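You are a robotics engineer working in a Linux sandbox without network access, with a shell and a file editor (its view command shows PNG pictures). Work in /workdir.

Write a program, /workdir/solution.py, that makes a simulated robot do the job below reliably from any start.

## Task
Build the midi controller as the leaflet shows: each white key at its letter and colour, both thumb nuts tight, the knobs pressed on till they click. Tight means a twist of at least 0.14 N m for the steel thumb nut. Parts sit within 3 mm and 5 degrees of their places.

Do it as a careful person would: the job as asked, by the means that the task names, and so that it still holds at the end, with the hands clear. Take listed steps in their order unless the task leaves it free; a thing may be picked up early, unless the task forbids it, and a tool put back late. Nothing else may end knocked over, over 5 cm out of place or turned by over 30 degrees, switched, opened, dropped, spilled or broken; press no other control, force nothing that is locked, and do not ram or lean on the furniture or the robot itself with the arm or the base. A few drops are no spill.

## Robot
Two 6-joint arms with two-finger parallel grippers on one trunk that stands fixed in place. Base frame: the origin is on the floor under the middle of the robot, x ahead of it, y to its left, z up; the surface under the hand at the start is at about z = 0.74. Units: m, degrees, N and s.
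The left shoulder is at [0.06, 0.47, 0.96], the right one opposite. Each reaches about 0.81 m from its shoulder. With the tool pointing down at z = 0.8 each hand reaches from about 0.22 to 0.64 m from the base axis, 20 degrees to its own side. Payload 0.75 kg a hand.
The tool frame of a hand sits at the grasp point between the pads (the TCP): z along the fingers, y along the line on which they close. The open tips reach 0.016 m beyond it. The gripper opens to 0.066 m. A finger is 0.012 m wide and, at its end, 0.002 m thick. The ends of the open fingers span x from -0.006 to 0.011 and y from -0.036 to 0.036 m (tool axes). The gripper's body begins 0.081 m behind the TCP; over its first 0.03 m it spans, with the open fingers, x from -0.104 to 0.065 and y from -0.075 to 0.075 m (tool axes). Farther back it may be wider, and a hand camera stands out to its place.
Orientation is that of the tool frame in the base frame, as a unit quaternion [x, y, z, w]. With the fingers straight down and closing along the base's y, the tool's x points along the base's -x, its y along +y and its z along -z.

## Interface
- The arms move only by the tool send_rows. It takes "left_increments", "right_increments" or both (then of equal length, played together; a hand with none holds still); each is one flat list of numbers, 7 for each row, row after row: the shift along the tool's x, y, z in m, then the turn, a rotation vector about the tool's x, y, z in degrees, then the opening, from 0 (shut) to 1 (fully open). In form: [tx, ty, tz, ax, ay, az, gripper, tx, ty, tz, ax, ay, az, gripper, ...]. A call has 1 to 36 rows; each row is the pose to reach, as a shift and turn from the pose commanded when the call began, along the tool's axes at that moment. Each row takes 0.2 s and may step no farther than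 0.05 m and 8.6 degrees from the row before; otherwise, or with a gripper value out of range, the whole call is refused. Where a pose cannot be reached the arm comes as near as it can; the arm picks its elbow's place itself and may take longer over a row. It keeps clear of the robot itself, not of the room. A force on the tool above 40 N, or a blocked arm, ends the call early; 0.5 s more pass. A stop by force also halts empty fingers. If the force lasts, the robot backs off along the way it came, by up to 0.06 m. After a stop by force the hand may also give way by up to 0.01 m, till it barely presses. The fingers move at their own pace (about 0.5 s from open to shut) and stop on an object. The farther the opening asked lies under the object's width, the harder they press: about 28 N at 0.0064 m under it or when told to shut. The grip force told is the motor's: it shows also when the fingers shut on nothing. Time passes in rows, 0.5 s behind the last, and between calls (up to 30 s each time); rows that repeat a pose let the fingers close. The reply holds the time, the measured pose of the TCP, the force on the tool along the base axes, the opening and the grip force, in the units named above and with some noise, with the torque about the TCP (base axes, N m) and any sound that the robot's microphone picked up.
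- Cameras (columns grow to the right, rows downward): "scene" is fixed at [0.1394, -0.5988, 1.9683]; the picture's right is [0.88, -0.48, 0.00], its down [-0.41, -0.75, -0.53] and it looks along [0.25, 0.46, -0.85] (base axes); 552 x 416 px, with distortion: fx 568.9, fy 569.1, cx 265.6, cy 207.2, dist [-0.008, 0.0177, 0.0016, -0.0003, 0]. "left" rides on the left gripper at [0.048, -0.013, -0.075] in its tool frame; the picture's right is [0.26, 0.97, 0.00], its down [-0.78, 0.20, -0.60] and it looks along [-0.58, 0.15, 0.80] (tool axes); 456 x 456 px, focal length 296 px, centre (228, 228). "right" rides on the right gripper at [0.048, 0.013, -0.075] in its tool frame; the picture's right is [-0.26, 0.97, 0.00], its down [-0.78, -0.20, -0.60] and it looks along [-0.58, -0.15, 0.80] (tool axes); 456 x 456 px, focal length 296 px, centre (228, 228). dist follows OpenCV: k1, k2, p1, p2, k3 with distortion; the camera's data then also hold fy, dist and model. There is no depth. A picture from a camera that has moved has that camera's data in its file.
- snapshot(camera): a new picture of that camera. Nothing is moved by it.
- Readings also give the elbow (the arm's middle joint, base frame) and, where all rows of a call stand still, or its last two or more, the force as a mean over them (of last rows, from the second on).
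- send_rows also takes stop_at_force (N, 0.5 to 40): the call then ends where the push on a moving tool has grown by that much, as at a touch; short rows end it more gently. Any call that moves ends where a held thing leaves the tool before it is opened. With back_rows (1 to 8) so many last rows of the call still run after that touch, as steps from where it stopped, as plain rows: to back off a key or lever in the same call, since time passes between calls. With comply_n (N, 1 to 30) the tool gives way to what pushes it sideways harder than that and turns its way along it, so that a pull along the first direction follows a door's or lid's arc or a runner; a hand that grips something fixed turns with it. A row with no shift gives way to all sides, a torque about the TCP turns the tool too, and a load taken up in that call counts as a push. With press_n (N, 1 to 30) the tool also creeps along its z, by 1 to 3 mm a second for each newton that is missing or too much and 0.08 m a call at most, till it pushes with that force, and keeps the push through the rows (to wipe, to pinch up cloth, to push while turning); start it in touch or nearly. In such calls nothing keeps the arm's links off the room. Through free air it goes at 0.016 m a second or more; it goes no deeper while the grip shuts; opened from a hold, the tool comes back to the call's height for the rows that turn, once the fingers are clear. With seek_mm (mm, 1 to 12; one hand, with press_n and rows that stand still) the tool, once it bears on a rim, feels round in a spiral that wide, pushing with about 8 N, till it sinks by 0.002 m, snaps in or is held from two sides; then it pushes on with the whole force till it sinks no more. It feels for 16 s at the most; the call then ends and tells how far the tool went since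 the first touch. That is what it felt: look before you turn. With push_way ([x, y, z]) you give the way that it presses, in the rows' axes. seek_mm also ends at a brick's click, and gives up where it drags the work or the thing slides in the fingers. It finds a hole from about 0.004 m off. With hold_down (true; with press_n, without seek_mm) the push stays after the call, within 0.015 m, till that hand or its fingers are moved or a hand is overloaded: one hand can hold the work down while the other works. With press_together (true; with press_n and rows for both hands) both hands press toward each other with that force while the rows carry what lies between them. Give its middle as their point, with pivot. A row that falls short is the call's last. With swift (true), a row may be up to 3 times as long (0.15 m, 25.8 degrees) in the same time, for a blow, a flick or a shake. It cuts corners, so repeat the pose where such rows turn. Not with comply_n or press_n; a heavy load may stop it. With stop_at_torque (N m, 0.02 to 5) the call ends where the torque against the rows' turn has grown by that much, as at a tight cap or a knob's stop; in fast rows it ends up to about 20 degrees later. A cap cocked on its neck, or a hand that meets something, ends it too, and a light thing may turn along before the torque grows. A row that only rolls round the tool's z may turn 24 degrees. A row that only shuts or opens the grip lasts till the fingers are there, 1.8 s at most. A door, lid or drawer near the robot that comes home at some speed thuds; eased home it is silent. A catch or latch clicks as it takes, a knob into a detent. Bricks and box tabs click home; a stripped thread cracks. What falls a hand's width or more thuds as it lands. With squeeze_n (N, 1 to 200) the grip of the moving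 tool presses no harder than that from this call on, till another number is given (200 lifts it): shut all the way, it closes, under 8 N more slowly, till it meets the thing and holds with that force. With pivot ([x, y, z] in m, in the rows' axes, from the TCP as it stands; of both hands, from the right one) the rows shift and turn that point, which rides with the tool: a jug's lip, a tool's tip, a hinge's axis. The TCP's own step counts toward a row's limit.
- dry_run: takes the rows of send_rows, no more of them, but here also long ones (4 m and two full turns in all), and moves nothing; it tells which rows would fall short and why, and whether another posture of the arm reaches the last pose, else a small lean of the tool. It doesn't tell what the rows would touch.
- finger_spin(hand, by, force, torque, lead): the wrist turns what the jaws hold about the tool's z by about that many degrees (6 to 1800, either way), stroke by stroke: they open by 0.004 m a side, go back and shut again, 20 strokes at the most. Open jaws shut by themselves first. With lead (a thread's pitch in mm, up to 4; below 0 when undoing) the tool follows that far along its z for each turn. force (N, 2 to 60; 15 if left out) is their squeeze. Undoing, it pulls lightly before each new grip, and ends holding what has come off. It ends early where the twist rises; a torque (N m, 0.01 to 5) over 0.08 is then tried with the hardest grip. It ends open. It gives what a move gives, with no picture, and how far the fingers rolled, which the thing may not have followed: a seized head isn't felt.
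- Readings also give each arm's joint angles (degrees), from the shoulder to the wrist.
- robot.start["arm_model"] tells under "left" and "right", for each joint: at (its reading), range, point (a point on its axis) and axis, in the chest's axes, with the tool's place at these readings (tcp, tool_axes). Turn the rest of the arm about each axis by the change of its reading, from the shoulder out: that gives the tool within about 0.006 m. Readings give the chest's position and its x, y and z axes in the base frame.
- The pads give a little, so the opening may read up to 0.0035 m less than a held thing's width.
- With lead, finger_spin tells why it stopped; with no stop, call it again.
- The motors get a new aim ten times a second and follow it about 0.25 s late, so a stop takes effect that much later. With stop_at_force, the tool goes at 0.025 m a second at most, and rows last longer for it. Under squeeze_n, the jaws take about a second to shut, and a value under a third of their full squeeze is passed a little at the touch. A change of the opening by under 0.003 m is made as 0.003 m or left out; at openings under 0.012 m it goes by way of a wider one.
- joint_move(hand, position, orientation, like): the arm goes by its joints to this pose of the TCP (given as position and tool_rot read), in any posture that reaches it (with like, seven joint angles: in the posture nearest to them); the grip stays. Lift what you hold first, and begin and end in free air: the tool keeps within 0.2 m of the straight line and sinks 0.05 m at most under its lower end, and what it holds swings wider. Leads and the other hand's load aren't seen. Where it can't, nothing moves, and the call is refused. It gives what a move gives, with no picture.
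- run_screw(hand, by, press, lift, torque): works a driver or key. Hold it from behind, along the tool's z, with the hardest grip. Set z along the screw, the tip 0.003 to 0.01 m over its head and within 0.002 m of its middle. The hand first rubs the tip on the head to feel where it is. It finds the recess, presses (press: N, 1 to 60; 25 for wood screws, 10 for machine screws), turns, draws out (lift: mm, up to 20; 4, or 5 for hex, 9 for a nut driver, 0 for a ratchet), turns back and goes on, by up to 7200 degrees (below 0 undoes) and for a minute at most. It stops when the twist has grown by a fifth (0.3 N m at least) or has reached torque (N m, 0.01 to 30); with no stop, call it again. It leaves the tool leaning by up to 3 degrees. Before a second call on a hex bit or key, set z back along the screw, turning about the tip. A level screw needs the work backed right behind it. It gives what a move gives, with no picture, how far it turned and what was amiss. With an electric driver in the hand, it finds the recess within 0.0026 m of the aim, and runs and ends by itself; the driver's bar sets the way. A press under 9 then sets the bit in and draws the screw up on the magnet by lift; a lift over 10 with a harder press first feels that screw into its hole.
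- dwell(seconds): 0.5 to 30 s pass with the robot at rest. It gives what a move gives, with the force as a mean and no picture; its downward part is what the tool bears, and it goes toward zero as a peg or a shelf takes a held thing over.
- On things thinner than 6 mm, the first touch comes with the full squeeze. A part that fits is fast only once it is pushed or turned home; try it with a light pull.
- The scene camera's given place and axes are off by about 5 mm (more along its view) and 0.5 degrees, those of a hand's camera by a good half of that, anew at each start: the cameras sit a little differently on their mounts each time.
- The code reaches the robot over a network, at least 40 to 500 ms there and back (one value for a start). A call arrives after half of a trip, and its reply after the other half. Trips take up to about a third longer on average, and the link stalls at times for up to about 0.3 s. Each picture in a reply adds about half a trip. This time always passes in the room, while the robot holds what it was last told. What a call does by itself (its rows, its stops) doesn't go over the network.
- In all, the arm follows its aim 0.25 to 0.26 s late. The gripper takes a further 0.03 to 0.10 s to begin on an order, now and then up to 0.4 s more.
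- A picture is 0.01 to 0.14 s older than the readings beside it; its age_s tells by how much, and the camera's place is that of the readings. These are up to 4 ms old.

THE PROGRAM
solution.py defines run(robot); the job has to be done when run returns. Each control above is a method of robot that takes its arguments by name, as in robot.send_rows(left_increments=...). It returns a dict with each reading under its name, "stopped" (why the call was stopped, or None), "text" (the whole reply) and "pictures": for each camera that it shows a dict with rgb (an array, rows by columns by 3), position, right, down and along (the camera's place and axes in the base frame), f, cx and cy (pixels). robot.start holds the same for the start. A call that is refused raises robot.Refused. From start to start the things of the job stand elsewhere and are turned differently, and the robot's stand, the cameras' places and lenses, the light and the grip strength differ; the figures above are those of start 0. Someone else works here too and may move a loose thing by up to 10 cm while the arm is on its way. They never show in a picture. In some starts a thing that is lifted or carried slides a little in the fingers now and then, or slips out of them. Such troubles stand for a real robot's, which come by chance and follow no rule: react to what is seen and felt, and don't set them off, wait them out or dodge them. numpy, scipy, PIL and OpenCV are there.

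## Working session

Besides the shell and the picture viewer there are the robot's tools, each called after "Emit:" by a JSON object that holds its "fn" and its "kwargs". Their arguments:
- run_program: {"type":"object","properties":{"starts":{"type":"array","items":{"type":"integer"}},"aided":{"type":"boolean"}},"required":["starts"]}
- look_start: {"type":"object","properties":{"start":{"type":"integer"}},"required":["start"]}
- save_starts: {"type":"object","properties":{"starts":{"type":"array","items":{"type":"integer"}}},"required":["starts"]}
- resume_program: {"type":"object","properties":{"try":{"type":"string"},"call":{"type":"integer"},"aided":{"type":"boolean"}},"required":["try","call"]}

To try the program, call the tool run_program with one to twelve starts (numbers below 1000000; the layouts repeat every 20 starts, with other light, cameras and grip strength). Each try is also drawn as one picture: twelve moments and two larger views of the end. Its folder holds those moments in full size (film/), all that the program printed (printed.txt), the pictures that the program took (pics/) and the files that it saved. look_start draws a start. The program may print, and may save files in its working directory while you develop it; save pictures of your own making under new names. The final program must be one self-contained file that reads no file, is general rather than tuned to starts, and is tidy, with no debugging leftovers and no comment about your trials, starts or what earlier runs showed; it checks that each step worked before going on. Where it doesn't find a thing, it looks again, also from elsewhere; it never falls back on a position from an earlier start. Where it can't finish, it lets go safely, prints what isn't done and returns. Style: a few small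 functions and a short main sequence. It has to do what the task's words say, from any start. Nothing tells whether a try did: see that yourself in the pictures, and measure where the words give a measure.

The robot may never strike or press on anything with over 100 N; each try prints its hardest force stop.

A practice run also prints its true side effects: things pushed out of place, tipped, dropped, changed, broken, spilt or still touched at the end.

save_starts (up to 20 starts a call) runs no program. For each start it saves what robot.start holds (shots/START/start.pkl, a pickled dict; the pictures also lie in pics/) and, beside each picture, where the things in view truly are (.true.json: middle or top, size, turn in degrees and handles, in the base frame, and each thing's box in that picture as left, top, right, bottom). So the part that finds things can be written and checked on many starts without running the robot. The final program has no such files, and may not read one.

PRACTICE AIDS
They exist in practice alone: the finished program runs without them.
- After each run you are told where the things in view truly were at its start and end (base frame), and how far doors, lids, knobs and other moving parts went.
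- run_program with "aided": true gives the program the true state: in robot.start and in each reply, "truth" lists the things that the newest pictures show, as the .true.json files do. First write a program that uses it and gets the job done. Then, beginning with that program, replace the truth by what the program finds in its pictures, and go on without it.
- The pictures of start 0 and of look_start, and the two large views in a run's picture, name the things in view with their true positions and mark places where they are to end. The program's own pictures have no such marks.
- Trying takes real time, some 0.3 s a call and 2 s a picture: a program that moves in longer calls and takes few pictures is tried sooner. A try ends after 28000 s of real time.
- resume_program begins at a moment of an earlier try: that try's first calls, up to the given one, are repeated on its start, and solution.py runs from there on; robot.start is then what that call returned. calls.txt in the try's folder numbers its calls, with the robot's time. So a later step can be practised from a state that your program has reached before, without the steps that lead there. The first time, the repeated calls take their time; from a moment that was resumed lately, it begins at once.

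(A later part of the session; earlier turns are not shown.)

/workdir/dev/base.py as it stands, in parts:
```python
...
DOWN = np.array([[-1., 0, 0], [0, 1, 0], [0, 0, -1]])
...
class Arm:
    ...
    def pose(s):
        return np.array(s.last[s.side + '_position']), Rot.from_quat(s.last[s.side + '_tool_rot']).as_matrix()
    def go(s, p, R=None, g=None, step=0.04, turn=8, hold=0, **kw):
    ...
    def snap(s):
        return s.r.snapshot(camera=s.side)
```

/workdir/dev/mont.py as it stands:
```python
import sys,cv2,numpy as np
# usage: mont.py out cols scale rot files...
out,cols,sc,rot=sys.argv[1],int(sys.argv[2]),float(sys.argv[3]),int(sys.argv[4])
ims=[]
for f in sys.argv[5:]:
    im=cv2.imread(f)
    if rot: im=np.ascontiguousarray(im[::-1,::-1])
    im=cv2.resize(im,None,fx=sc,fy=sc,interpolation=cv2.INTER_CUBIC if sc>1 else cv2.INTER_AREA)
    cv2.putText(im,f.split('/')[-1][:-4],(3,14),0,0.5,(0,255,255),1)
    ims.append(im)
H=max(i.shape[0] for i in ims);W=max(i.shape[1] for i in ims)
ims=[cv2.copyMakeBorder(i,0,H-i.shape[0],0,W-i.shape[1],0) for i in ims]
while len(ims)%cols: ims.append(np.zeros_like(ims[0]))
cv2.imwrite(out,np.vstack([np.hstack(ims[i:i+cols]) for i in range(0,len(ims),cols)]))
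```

View /workdir/v/a.png

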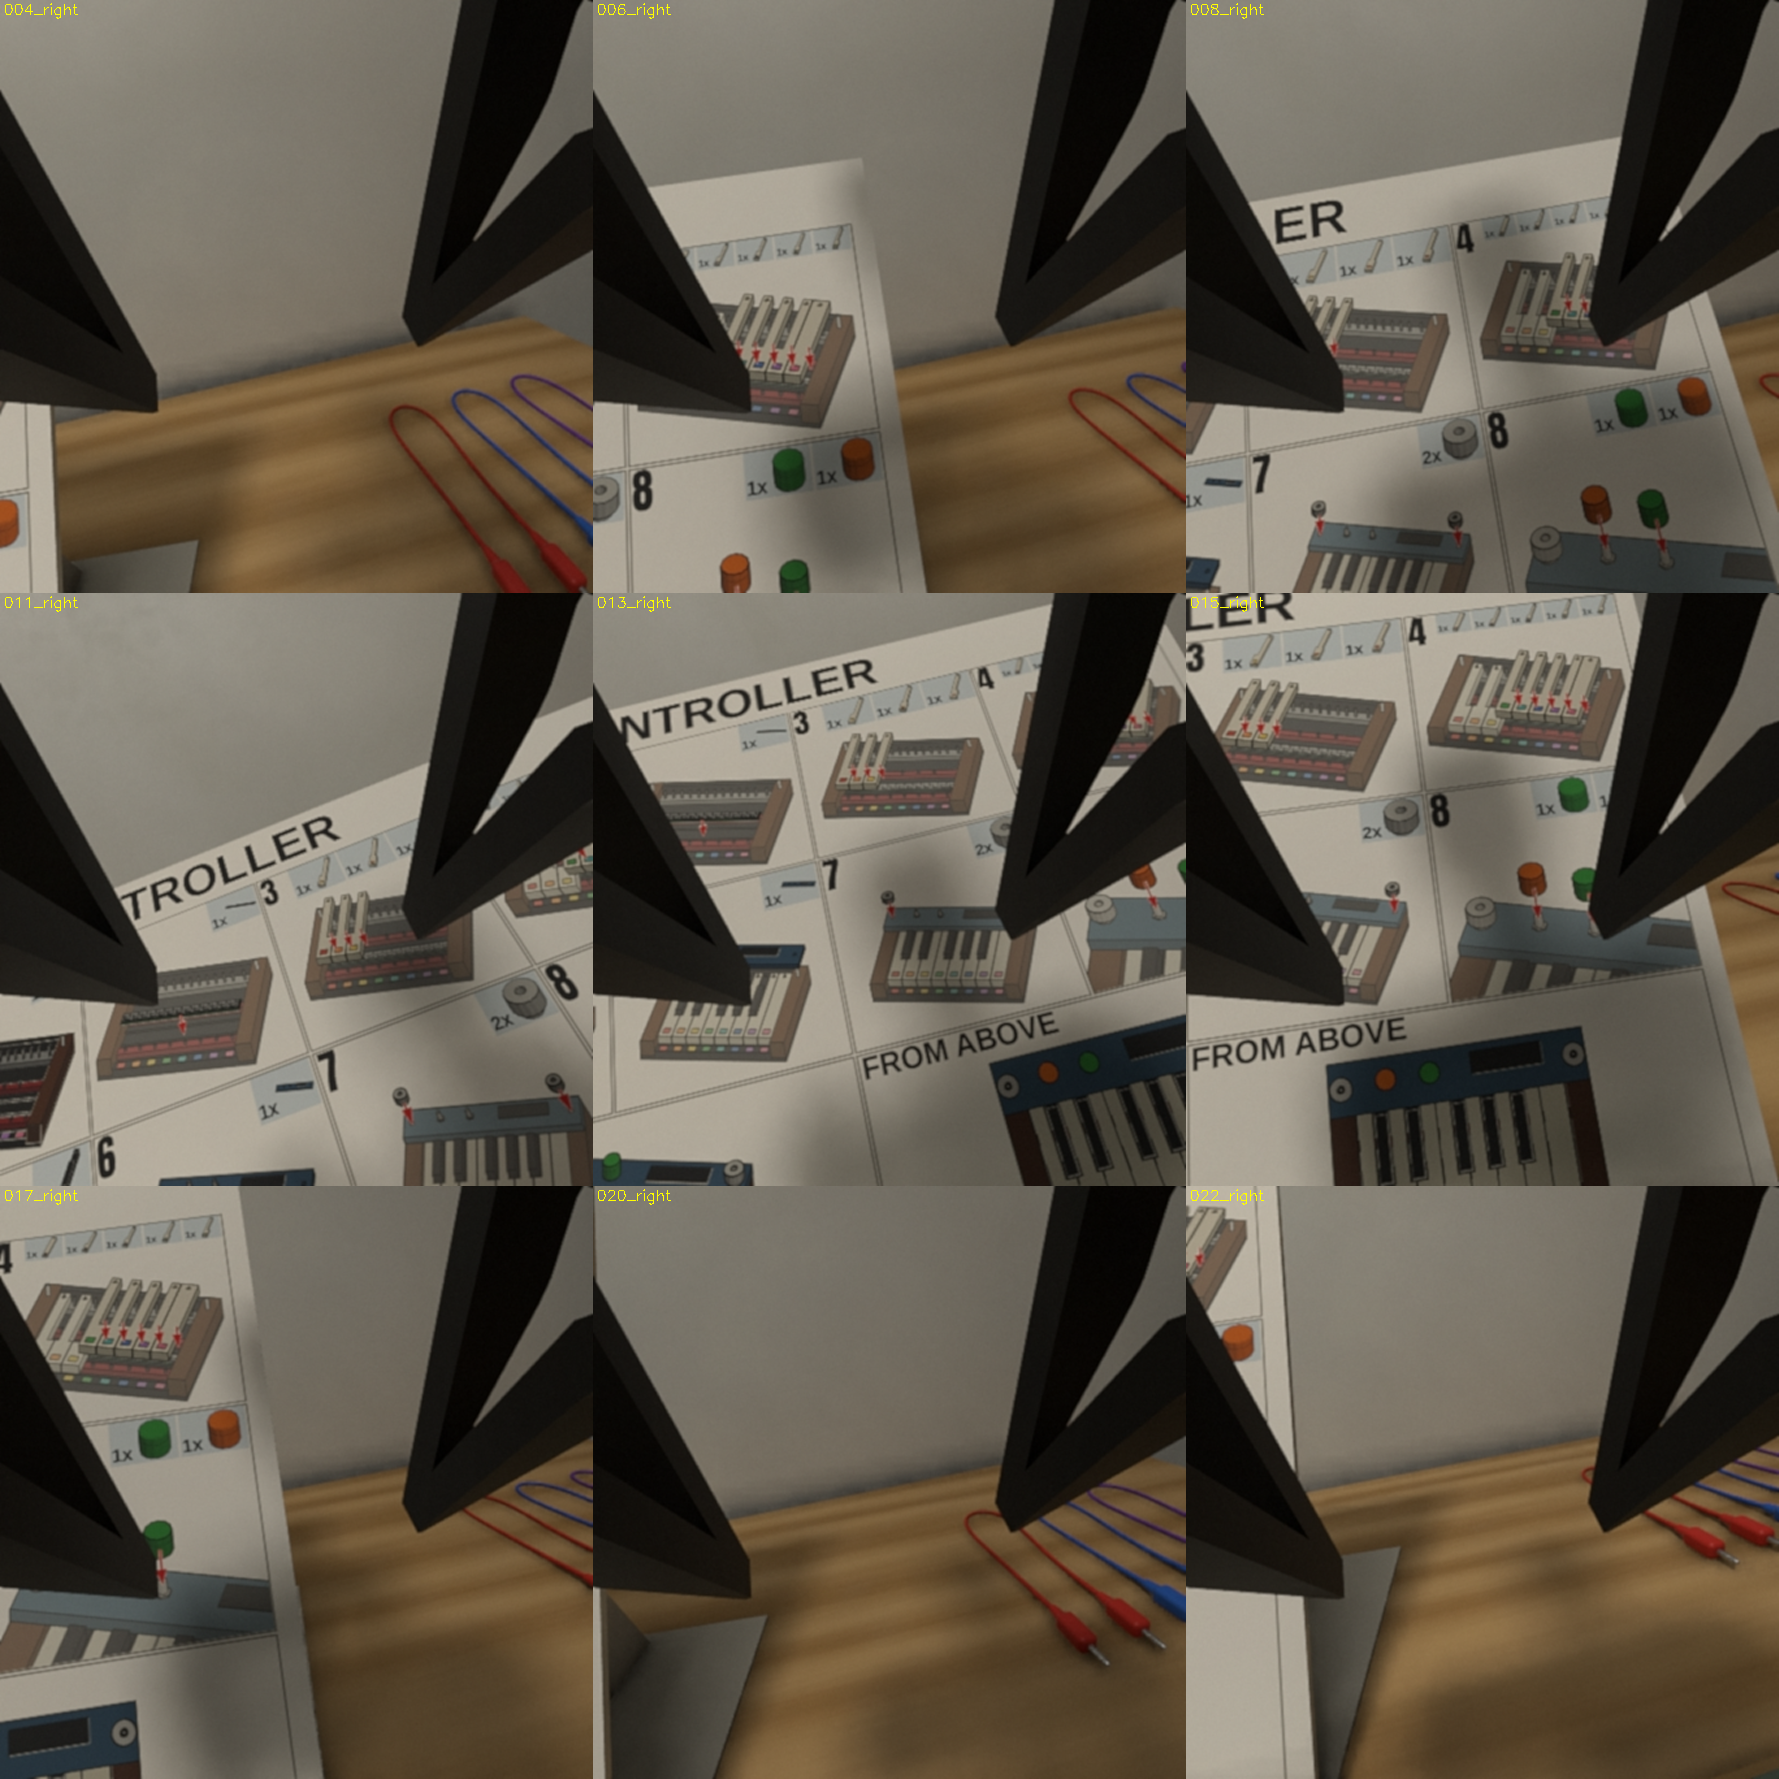

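View /workdir/v/b.png

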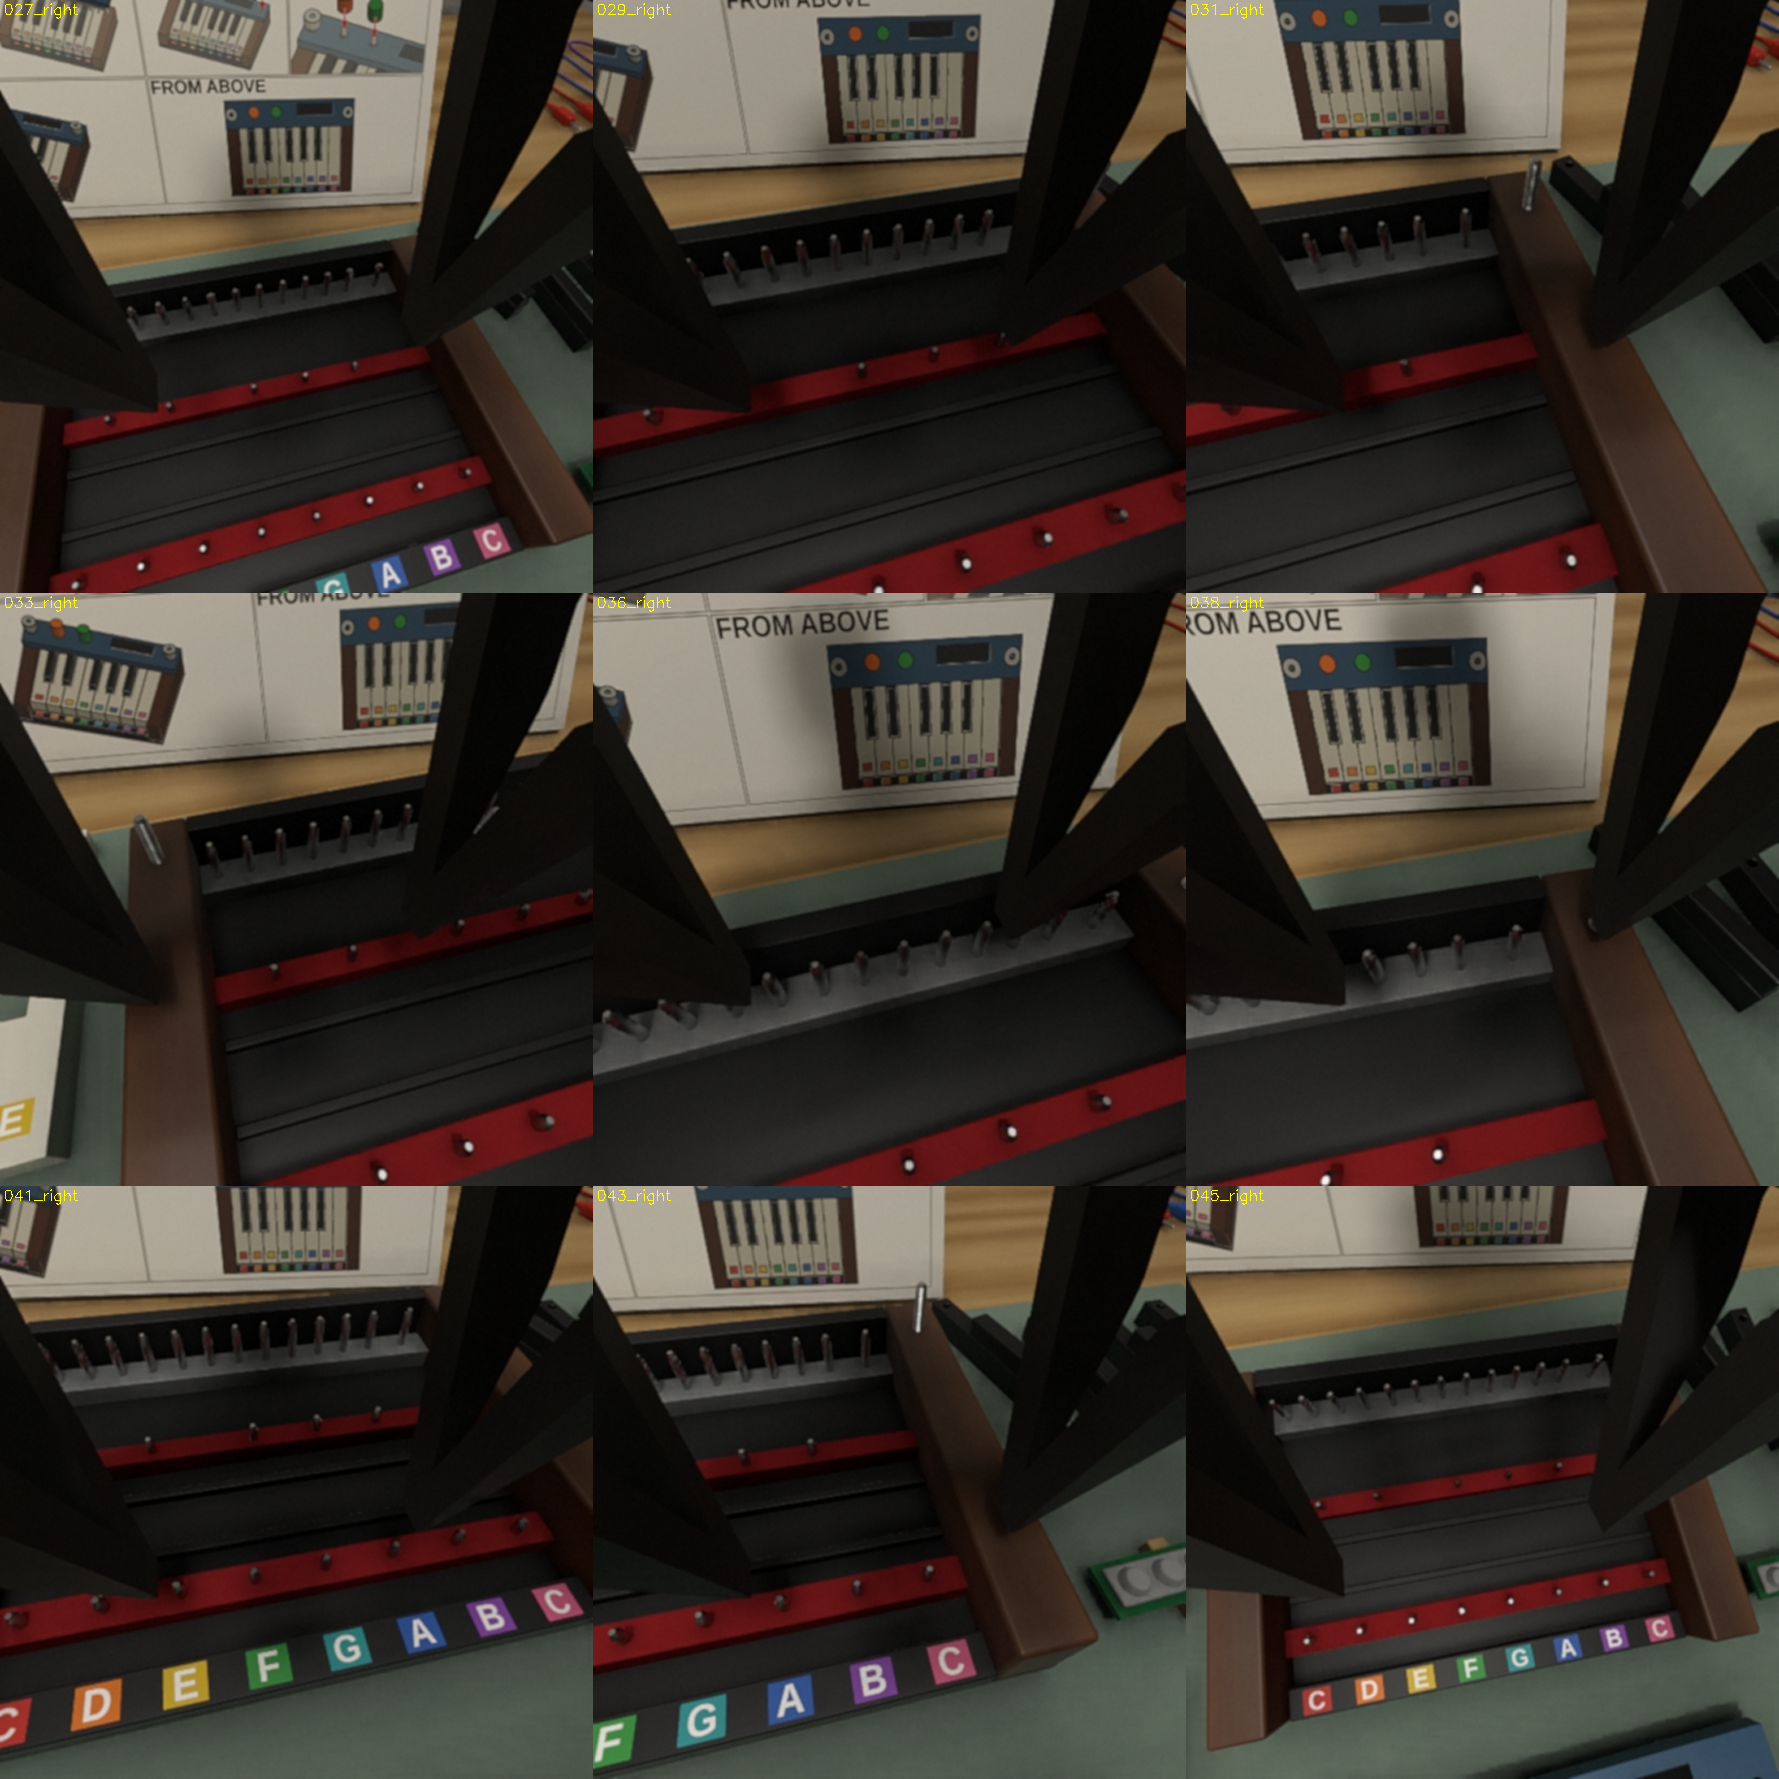

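View /workdir/v/c.png

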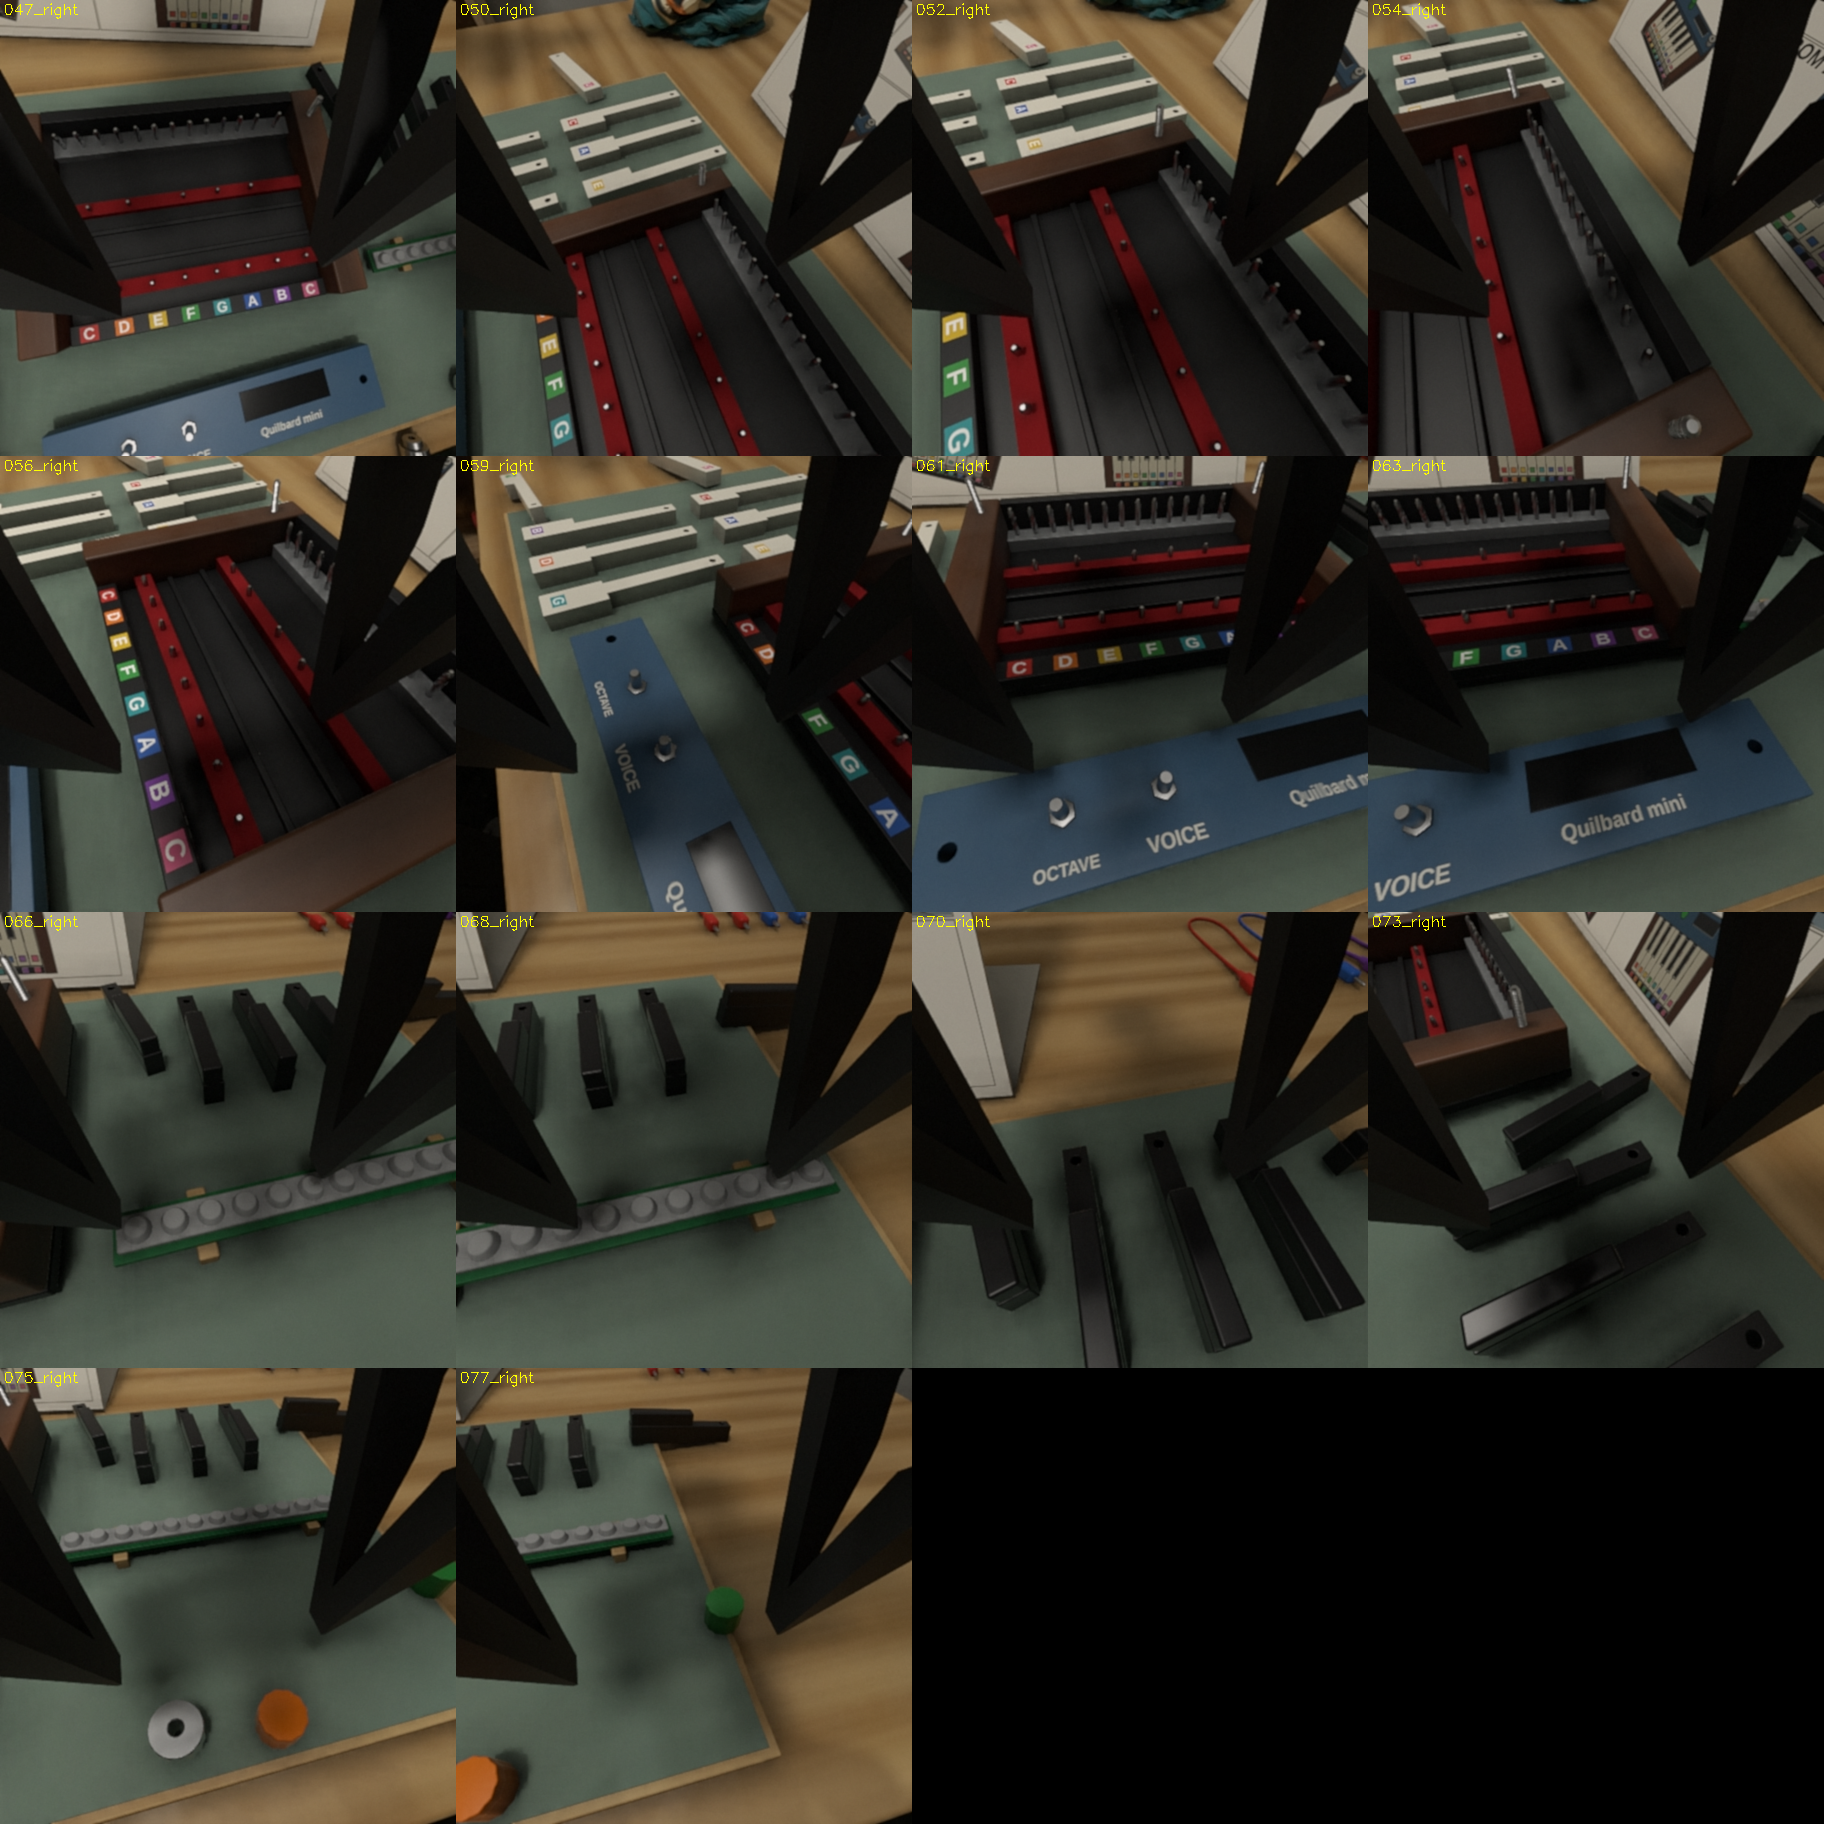

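```bash
cd /workdir; cat > dev/e3.py <<'EOF'

def run(robot):
    L, R = Arm(robot, 'left'), Arm(robot, 'right')
    L.go([0.3, 0.35, 1.0], DOWN)
    def rep(tag, r):
        print(tag, np.round(R.p,4), r['right_position'], np.round((np.array(r['right_position'])-R.p)*1000,1), np.round(Rot.from_matrix(R.pose()[1]@R.R.T).as_rotvec(degrees=True),1), r['right_contact_force'], r['right_gripper_width'], r['stopped'], r['clock'])
    rep('a', R.go([0.47, -0.11, 0.9], DOWN))
    for i in range(3):
        R.last = robot.dwell(seconds=1); rep('dwell', R.last)
    rep('a', R.go([0.47, -0.11, 0.83], DOWN))
    r = R.snap(); print(r['truth'])
    for i in range(3):
        R.last = robot.dwell(seconds=1); rep('dwell', R.last)
    for d in ([1,0,0],[0,1,0],[0,0,1]):
        for s in (1,1,1,1,1,-1,-1,-1,-1,-1):
            rep('step', R.go(R.p + np.array(d)*0.001*s))
    rep('a', R.go([0.45, -0.217, 0.85], DOWN, g=0.7))
    R.snap()
    rep('a', R.go([0.45, -0.217, 0.788], DOWN, step=0.01))
    R.snap()
    rep('grip', R.go(R.p, g=0.0, hold=4))
    r = R.snap(); print(r['truth'])
    for i in range(6):
        rep('pull', R.go(R.p + [-0.005, 0, 0]))
    r = R.snap(); print(r['truth'])
    rep('open', R.go(R.p, g=0.7, hold=4))
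    rep('up', R.go(R.p + [0, 0, 0.08]))
    R.snap()
EOF
cat dev/base.py dev/e3.py > solution.py
```

```text
(no output)
```

Emit:
{"fn": "run_program", "kwargs": {"starts": [2], "aided": true}}

```text
start 2: the program ran to its end; ended at 57 s after 56 calls; force stops 0; side effects: none; picture: runs/004_start2/film.png
truly, at the start (base frame, m): contact strip middle [0.4, -0.35, 0.762], turned -90.0 degrees; low c key middle [0.517, 0.153, 0.756], turned -90.0 degrees; black key middle [0.546, -0.271, 0.761], turned -75.0 degrees; d key middle [0.352, 0.101, 0.756], turned -90.0 degrees; black key middle [0.515, -0.311, 0.761], turned -90.0 degrees; e key middle [0.517, 0.049, 0.756], turned -90.0 degrees; f key middle [0.288, 0.254, 0.755], turned -175.0 degrees; black key middle [0.515, -0.352, 0.761], turned -90.0 degrees; g key middle [0.352, 0.049, 0.756], turned -90.0 degrees; black key middle [0.515, -0.393, 0.761], turned -90.0 degrees; a key middle [0.517, 0.101, 0.756], turned -90.0 degrees; black key middle [0.529, -0.484, 0.758], turned -177.0 degrees; b key middle [0.352, 0.153, 0.756], turned -90.0 degrees; high c key middle [0.484, 0.274, 0.754], turned 9.0 degrees; control rail middle [0.317, -0.11, 0.768], turned -90.0 degrees; steel thumb nut middle [0.25, -0.251, 0.75], turned -94.0 degrees
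truly, at the end (base frame, m): contact strip middle [0.4, -0.35, 0.762], turned -90.0 degrees; low c key middle [0.517, 0.153, 0.756], turned -90.0 degrees; black key middle [0.546, -0.271, 0.761], turned -76.0 degrees; d key middle [0.352, 0.101, 0.756], turned -90.0 degrees; black key middle [0.515, -0.311, 0.761], turned -90.0 degrees; e key middle [0.517, 0.049, 0.756], turned -90.0 degrees; f key middle [0.288, 0.254, 0.755], turned -175.0 degrees; black key middle [0.515, -0.352, 0.761], turned -90.0 degrees; g key middle [0.352, 0.049, 0.756], turned -90.0 degrees; black key middle [0.515, -0.393, 0.761], turned -90.0 degrees; a key middle [0.517, 0.101, 0.756], turned -90.0 degrees; black key middle [0.529, -0.484, 0.758], turned -177.0 degrees; b key middle [0.352, 0.153, 0.756], turned -90.0 degrees; high c key middle [0.484, 0.274, 0.754], turned 9.0 degrees; control rail middle [0.317, -0.11, 0.768], turned -90.0 degrees; orange knob middle [0.281, -0.349, 0.757], turned 43.0 degrees
.6
[{'name': 'contact strip', 'centre': [0.4, -0.35, 0.762], 'size': [0.188, 0.02, 0.009], 'yaw': -90.0, 'tilt': 0, 'foot_top_z': [0.757, 0.766]}, {'name': 'low c key', 'centre': [0.517, 0.153, 0.756], 'size': [0.022, 0.14, 0.015], 'yaw': -90.0, 'tilt': 0, 'foot_top_z': [0.749, 0.764]}, {'name': 'black key', 'centre': [0.546, -0.271, 0.761], 'size': [0.012, 0.094, 0.025], 'yaw': -76.0, 'tilt': 0, 'foot_top_z': [0.749, 0.774]}, {'name': 'd key', 'centre': [0.352, 0.101, 0.756], 'size': [0.022, 0.14, 0.015], 'yaw': -90.0, 'tilt': 0, 'foot_top_z': [0.749, 0.764]}, {'name': 'black key', 'centre': [0.515, -0.311, 0.761], 'size': [0.012, 0.094, 0.025], 'yaw': -90.0, 'tilt': 0, 'foot_top_z': [0.749, 0.774]}, {'name': 'e key', 'centre': [0.517, 0.049, 0.756], 'size': [0.022, 0.14, 0.015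], 'yaw': -90.0, 'tilt': 0, 'foot_top_z': [0.749, 0.764]}, {'name': 'f key', 'centre': [0.288, 0.254, 0.755], 'size': [0.022, 0.14, 0.015], 'yaw': -175.0, 'tilt': 6, 'foot_top_z': [0.74, 0.77]}, {'name': 'black key', 'centre': [0.515, -0.352, 0.761], 'size': [0.012, 0.094, 0.025], 'yaw': -90.0, 'tilt': 0, 'foot_top_z': [0.749, 0.774]}, {'name': 'g key', 'centre': [0.352, 0.049, 0.756], 'size': [0.022, 0.14, 0.015], 'yaw': -90.0, 'tilt': 0, 'foot_top_z': [0.749, 0.764]}, {'name': 'black key', 'centre': [0.515, -0.393, 0.761], 'size': [0.012, 0.094, 0.025], 'yaw': -90.0, 'tilt': 0, 'foot_top_z': [0.749, 0.774]}, {'name': 'a key', 'centre': [0.517, 0.101, 0.756], 'size': [0.022, 0.14, 0.015], 'yaw': -90.0, 'tilt': 0, 'foot_top_z': [0.749, 0.764]}, {'name': 'black key', 'centre': [0.529, -0.484, 0.758], 'size': [0.012, 0.094, 0.025], 'yaw': -177.0, 'tilt': 7, 'foot_top_z': [0.74, 0.777]}, {'name': 'b key', 'centre': [0.352, 0.153, 0.756], 'size': [0.022, 0.14, 0.015], 'yaw': -90.0, 'tilt': 0, 'foot_top_z': [0.749, 0.764]}, {'name': 'high c key', 'centre': [0.484, 0.274, 0.754], 'size': [0.022, 0.14, 0.015], 'yaw': 9.0, 'tilt': 5, 'foot_top_z': [0.74, 0.767]}, {'name': 'control rail', 'centre': [0.317, -0.11, 0.768], 'size': [0.236, 0.046, 0.023], 'yaw': -90.0, 'tilt': 0, 'foot_top_z': [0.757, 0.78]}, {'name': 'steel thumb nut', 'centre': [0.25, -0.251, 0.75], 'size': [0.021, 0.021, 0.016], 'yaw': -94.0, 'tilt': 90, 'foot_top_z': [0.736, 0.763]}]
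open [ 0.42  -0.217  0.788] [0.4365, -0.2225, 0.7904] [16.5 -5.5  2.4] [ 0.3 -1.3 -1.9] [-0.8, -0.2, -0.8] 0.046 None 55.5
up [ 0.42  -0.217  0.868] [0.4198, -0.2215, 0.8577] [ -0.2  -4.5 -10.3] [-1.1  1.  -0.2] [0.1, 0.2, -3.4] 0.046 None 56.6
```

```bash
cd /workdir; cut -c1-900 runs/004_start2/printed.txt; ls runs/004_start2/pics
```

```text
a [ 0.47 -0.11  0.9 ] [0.4721, -0.115, 0.8984] [ 2.1 -5.  -1.6] [-0.5  0.3  0.1] [-6.2, -6.6, -0.1] 0.066 None 4.7
dwell [ 0.47 -0.11  0.9 ] [0.4729, -0.1145, 0.8984] [ 2.9 -4.5 -1.6] [-0.5  0.3  0. ] [-6.8, -6.3, -0.9] 0.066 None 6.3
dwell [ 0.47 -0.11  0.9 ] [0.4729, -0.1143, 0.8984] [ 2.9 -4.3 -1.6] [-0.5  0.3  0.1] [-6.2, -7.0, -0.9] 0.066 None 8.0
dwell [ 0.47 -0.11  0.9 ] [0.473, -0.1141, 0.8984] [ 3.  -4.1 -1.6] [-0.3  0.2  0.1] [-5.6, -5.6, -1.4] 0.066 None 9.6
a [ 0.47 -0.11  0.83] [0.4763, -0.1114, 0.8334] [ 6.3 -1.4  3.4] [ 0.  -0.2  0. ] [0.3, 0.8, 1.6] 0.066 None 10.7
[{'name': 'contact strip', 'centre': [0.4, -0.35, 0.762], 'size': [0.188, 0.02, 0.009], 'yaw': -90.0, 'tilt': 0, 'foot_top_z': [0.757, 0.766]}, {'name': 'low c key', 'centre': [0.517, 0.153, 0.756], 'size': [0.022, 0.14, 0.015], 'yaw': -90.0, 'tilt': 0, 'foot_top_z': [0.749, 0.764]}, {'name': 'black key', 'centre': [0.546, -0.271, 0.761], 'size': [0.012, 0.094, 0.025], 'yaw': -75.0, 'tilt': 0, 'foot_top_z': [0.749, 0.774]}, {'name': 'd key', 'centre': [0.352, 0.101, 0.756], 'size': [0.022, 0.14, 0.015], 'yaw': -90.0, 'tilt': 0, 'foot_top_z': [0.749, 0.764]}, {'name': 'black key', 'centre': [0.515, -0.311, 0.761], 'size': [0.012, 0.094, 0.025], 'yaw': -90.0, 'tilt': 0, 'foot_top_z': [0.749, 0.774]}, {'name': 'e key', 'centre': [0.517, 0.049, 0.756], 'size': [0.022, 0.14, 0.015], 'yaw': -90.0, 'tilt': 0, 'foot_top_z': [0.749, 0.764]}, {'name': 'f key', 'centre':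 [0.288, 0.254, 0.755], 'siz
dwell [ 0.47 -0.11  0.83] [0.4763, -0.1113, 0.8323] [ 6.3 -1.3  2.3] [ 0.  -0.2  0. ] [0.8, 0.7, 1.4] 0.066 None 12.6
dwell [ 0.47 -0.11  0.83] [0.4761, -0.1114, 0.8319] [ 6.1 -1.4  1.9] [ 0.  -0.2  0.1] [0.2, 0.5, 1.9] 0.066 None 14.2
dwell [ 0.47 -0.11  0.83] [0.4759, -0.1115, 0.8317] [ 5.9 -1.5  1.7] [ 0.  -0.1  0.1] [0.1, 0.7, 2.5] 0.066 None 15.8
step [ 0.471 -0.11   0.83 ] [0.4758, -0.1115, 0.8315] [ 4.8 -1.5  1.5] [-0.1 -0.1  0.1] [-1.8, -1.6, 0.6] 0.066 None 16.7
step [ 0.472 -0.11   0.83 ] [0.4751, -0.1119, 0.8296] [ 3.1 -1.9 -0.4] [-0.2  0.1  0.1] [-4.2, -4.3, 1.1] 0.066 None 17.6
step [ 0.473 -0.11   0.83 ] [0.475, -0.112, 0.8293] [ 2.  -2.  -0.7] [-0.3  0.1  0.1] [-5.0, -5.1, 0.4] 0.066 None 18.4
step [ 0.474 -0.11   0.83 ] [0.4746, -0.1122, 0.8278] [ 0.6 -2.2 -2.2] [-0.5  0.3  0.1] [-7.8, -7.1, 0.6] 0.066 None 19.3
step [ 0.475 -0.11   0.83 ] [0.4754, -0.1118, 0.8281] [ 0.4 -1.8 -1.9] [-0.5  0.3  0.1] [-7.3, -6.8, 0.4] 0.066 None 20.1
step [ 0.474 -0.11   0.83 ] [0.4754, -0.1118, 0.8282] [ 1.4 -1.8 -1.8] [-0.5  0.3  0.1] [-5.3, -5.3, -0.7] 0.066 None 21.0
step [ 0.473 -0.11   0.83 ] [0.4758, -0.1115, 0.8281] [ 2.8 -1.5 -1.9] [-0.5  0.2  0.1] [2.8, 0.9, 0.8] 0.066 None 21.9
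step [ 0.472 -0.11   0.83 ] [0.4757, -0.1115, 0.828] [ 3.7 -1.5 -2. ] [-0.5  0.2  0.1] [3.8, 3.5, 0.1] 0.066 None 22.7
step [ 0.471 -0.11   0.83 ] [0.4747, -0.1121, 0.8255] [ 3.7 -2.1 -4.5] [-0.5  0.3  0. ] [3.9, 4.5, 0.6] 0.066 None 23.6
step [ 0.47 -0.11  0.83] [0.4734, -0.1133, 0.8232] [ 3.4 -3.3 -6.8] [-0.7  0.6  0. ] [6.5, 5.1, -0.8] 0.066 None 24.4
step [ 0.47  -0.109  0.83 ] [0.4731, -0.1131, 0.8232] [ 3.1 -4.1 -6.8] [-0.7  0.6 -0.1] [0.1, -1.1, -0.6] 0.066 None 25.3
step [ 0.47  -0.108  0.83 ] [0.472, -0.1133, 0.8235] [ 2.  -5.3 -6.5] [-0.9  0.8 -0.1] [-4.7, -4.7, -1.0] 0.066 None 26.2
step [ 0.47  -0.107  0.83 ] [0.4726, -0.1111, 0.8262] [ 2.6 -4.1 -3.8] [-0.7  0.6  0. ] [-5.9, -5.7, 0.0] 0.066 None 27.0
step [ 0.47  -0.106  0.83 ] [0.4726, -0.1109, 0.8264] [ 2.6 -4.9 -3.6] [-0.7  0.5  0. ] [-5.4, -5.6, 1.1] 0.066 None 27.9
step [ 0.47  -0.105  0.83 ] [0.4732, -0.1086, 0.829] [ 3.2 -3.6 -1. ] [-0.5  0.3  0. ] [-6.9, -5.7, 1.5] 0.066 None 28.7
step [ 0.47  -0.106  0.83 ] [0.4732, -0.1084, 0.829] [ 3.2 -2.4 -1. ] [-0.5  0.3  0. ] [-4.2, -3.9, 1.6] 0.066 None 29.6
step [ 0.47  -0.107  0.83 ] [0.4732, -0.1084, 0.8275] [ 3.2 -1.4 -2.5] [-0.3  0.2  0. ] [4.0, 3.4, 1.8] 0.066 None 30.4
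step [ 0.47  -0.108  0.83 ] [0.473, -0.1087, 0.8266] [ 3.  -0.7 -3.4] [-0.3  0.2  0. ] [3.8, 3.4, 1.3] 0.066 None 31.3
step [ 0.47  -0.109  0.83 ] [0.4716, -0.1098, 0.8239] [ 1.6 -0.8 -6.1] [-0.5  0.3  0. ] [5.9, 5.4, -0.3] 0.066 None 32.2
step [ 0.47 -0.11  0.83] [0.4712, -0.1102, 0.8231] [ 1.2 -0.2 -6.9] [-0.7  0.5  0. ] [5.1, 5.2, -1.0] 0.066 None 33.0
step [ 0.47  -0.11   0.831] [0.4711, -0.1104, 0.8231] [ 1.1 -0.4 -7.9] [-0.7  0.6  0. ] [2.8, 1.7, -0.7] 0.066 None 33.9
step [ 0.47  -0.11   0.832] [0.4708, -0.1107, 0.8232] [ 0.8 -0.7 -8.8] [-0.8  0.6  0. ] [3.9, 2.7, -1.1] 0.066 None 34.7
step [ 0.47  -0.11   0.833] [0.4705, -0.1109, 0.8234] [ 0.5 -0.9 -9.6] [-0.8  0.7  0. ] [4.9, 4.8, -1.5] 0.066 None 35.6
step [ 0.47  -0.11   0.834] [0.4702, -0.1112, 0.8234] [  0.2  -1.2 -10.6] [-0.9  0.8  0. ] [6.2, 5.9, -0.9] 0.066 None 36.4
step [ 0.47  -0.11   0.835] [0.4692, -0.1121, 0.8234] [ -0.8  -2.1 -11.6] [-1.1  1.   0. ] [0.1, 0.6, -2.3] 0.066 None 37.3
step [ 0.47  -0.11   0.834] [0.4693, -0.1121, 0.8236] [ -0.7  -2.1 -10.4] [-1.1  1.   0. ] [1.3, 0.8, -2.3] 0.066 None 38.1
step [ 0.47  -0.11   0.833] [0.4699, -0.1115, 0.8239] [-0.1 -1.5 -9.1] [-0.9  0.8  0. ] [4.9, 5.8, -0.9] 0.066 None 39.0
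step [ 0.47  -0.11   0.832] [0.4699, -0.1115, 0.824] [-0.1 -1.5 -8. ] [-0.9  0.8  0. ] [0.8, 1.0, -1.0] 0.066 None 39.9
step [ 0.47  -0.11   0.831] [0.4703, -0.1111, 0.8241] [ 0.3 -1.1 -6.9] [-0.8  0.7  0. ] [2.9, 3.3, -0.9] 0.066 None 40.7
step [ 0.47 -0.11  0.83] [0.4708, -0.1106, 0.8241] [ 0.8 -0.6 -5.9] [-0.7  0.5  0. ] [5.8, 4.7, -0.4] 0.066 None 41.6
a [ 0.45  -0.217  0.85 ] [0.4525, -0.2163, 0.8437] [ 2.5  0.7 -6.3] [-0.6  0.8 -0.2] [6.2, 4.1, -1.3] 0.046 None 42.9
a [ 0.45  -0.217  0.788] [0.4533, -0.2159, 0.7914] [3.3 1.1 3.4] [ 0.1 -0.3 -0.1] [0.3, 0.9, 1.5] 0.046 None 45.1
grip [ 0.45  -0.217  0.788] [0.4537, -0.2164, 0.79] [3.7 0.6 2. ] [ 0.  -0.3 -0.1] [1.6, 1.3, 5.9] 0.0229 None 47.2
[{'name': 'contact strip', 'centre': [0.4, -0.35, 0.762], 'size': [0.188, 0.02, 0.009], 'yaw': -90.0, 'tilt': 0, 'foot_top_z': [0.757, 0.766]}, {'name': 'low c key', 'centre': [0.517, 0.153, 0.756], 'size': [0.022, 0.14, 0.015], 'yaw': -90.0, 'tilt': 0, 'foot_top_z': [0.749, 0.764]}, {'name': 'black key', 'centre': [0.546, -0.271, 0.761], 'size': [0.012, 0.094, 0.025], 'yaw': -75.0, 'tilt': 0, 'foot_top_z': [0.749, 0.774]}, {'name': 'd key', 'centre': [0.352, 0.101, 0.756], 'size': [0.022, 0.14, 0.015], 'yaw': -90.0, 'tilt': 0, 'foot_top_z': [0.749, 0.764]}, {'name': 'black key', 'centre': [0.515, -0.311, 0.761], 'size': [0.012, 0.094, 0.025], 'yaw': -90.0, 'tilt': 0, 'foot_top_z': [0.749, 0.774]}, {'name': 'e key', 'centre': [0.517, 0.049, 0.756], 'size': [0.022, 0.14, 0.015], 'yaw': -90.0, 'tilt': 0, 'foot_top_z': [0.749, 0.764]}, {'name': 'f key', 'centre': [0.288, 0.254, 0.755], 'siz
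pull [ 0.445 -0.217  0.788] [0.4535, -0.2166, 0.7901] [8.5 0.4 2.1] [ 0.3 -0.9 -0.2] [7.7, 5.1, 2.3] 0.0229 None 48.3
pull [ 0.44  -0.217  0.788] [0.4525, -0.2172, 0.7902] [12.5 -0.2  2.2] [ 0.7 -1.5 -0.5] [13.6, 7.1, -0.1] 0.0229 None 49.2
pull [ 0.435 -0.217  0.788] [0.4485, -0.2185, 0.7903] [13.5 -1.5  2.3] [ 0.8 -1.4 -1.1] [13.4, 7.4, -0.4] 0.0229 None 50.0
pull [ 0.43  -0.217  0.788] [0.4443, -0.2201, 0.7903] [14.3 -3.1  2.3] [ 0.8 -1.4 -1.4] [13.4, 6.8, 1.0] 0.0229 None 50.9
pull [ 0.425 -0.217  0.788] [0.4411, -0.2209, 0.7901] [16.1 -3.9  2.1] [ 0.7 -1.6 -1.7] [12.4, 4.3, -0.2] 0.0231 None 51.7
pull [ 0.42  -0.217  0.788] [0.437, -0.2222, 0.7903] [17.  -5.2  2.3] [ 0.5 -1.4 -1.9] [13.7, 5.9, -0.2] 0.0229 None 52.6
[{'name': 'contact strip', 'centre': [0.4, -0.35, 0.762], 'size': [0.188, 0.02, 0.009], 'yaw': -90.0, 'tilt': 0, 'foot_top_z': [0.757, 0.766]}, {'name': 'low c key', 'centre': [0.517, 0.153, 0.756], 'size': [0.022, 0.14, 0.015], 'yaw': -90.0, 'tilt': 0, 'foot_top_z': [0.749, 0.764]}, {'name': 'black key', 'centre': [0.546, -0.271, 0.761], 'size': [0.012, 0.094, 0.025], 'yaw': -76.0, 'tilt': 0, 'foot_top_z': [0.749, 0.774]}, {'name': 'd key', 'centre': [0.352, 0.101, 0.756], 'size': [0.022, 0.14, 0.015], 'yaw': -90.0, 'tilt': 0, 'foot_top_z': [0.749, 0.764]}, {'name': 'black key', 'centre': [0.515, -0.311, 0.761], 'size': [0.012, 0.094, 0.025], 'yaw': -90.0, 'tilt': 0, 'foot_top_z': [0.749, 0.774]}, {'name': 'e key', 'centre': [0.517, 0.049, 0.756], 'size': [0.022, 0.14, 0.015], 'yaw': -90.0, 'tilt': 0, 'foot_top_z': [0.749, 0.764]}, {'name': 'f key', 'centre': [0.288, 0.254, 0.755], 'siz
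open [ 0.42  -0.217  0.788] [0.4365, -0.2225, 0.7904] [16.5 -5.5  2.4] [ 0.3 -1.3 -1.9] [-0.8, -0.2, -0.8] 0.046 None 55.5
up [ 0.42  -0.217  0.868] [0.4198, -0.2215, 0.8577] [ -0.2  -4.5 -10.3] [-1.1  1.  -0.2] [0.1, 0.2, -3.4] 0.046 None 56.6
000_left.json
000_left.png
000_right.json
000_right.png
000_scene.json
000_scene.png
008_right.json
008_right.png
049_right.json
049_right.png
052_right.json
052_right.png
054_right.json
054_right.png
062_right.json
062_right.png
066_right.json
066_right.png
```

```bash
cd /workdir; P=runs/004_start2/pics; python3 dev/mont.py v/a.png 3 1 1 $P/052_right.png $P/054_right.png $P/062_right.png; ls runs/004_start2/film; python3 - <<'EOF'
import cv2,numpy as np,glob
f=sorted(glob.glob('/workdir/runs/004_start2/film/*'))
a=cv2.imread(f[0]);b=cv2.imread(f[-1]); print(a.shape)
m=cv2.imread('/workdir/v/a.png')
x=np.hstack([a,b]); x=cv2.resize(x,(m.shape[1],int(x.shape[0]*m.shape[1]/x.shape[1])))
cv2.imwrite('/workdir/v/a.png',np.vstack([m,x]))
EOF
```

```text
00_0s.png
01_6s.png
02_13s.png
03_18s.png
04_23s.png
05_28s.png
06_33s.png
07_38s.png
08_45s.png
09_51s.png
10_57s.png
11_57s.png
(400, 640, 3)
```

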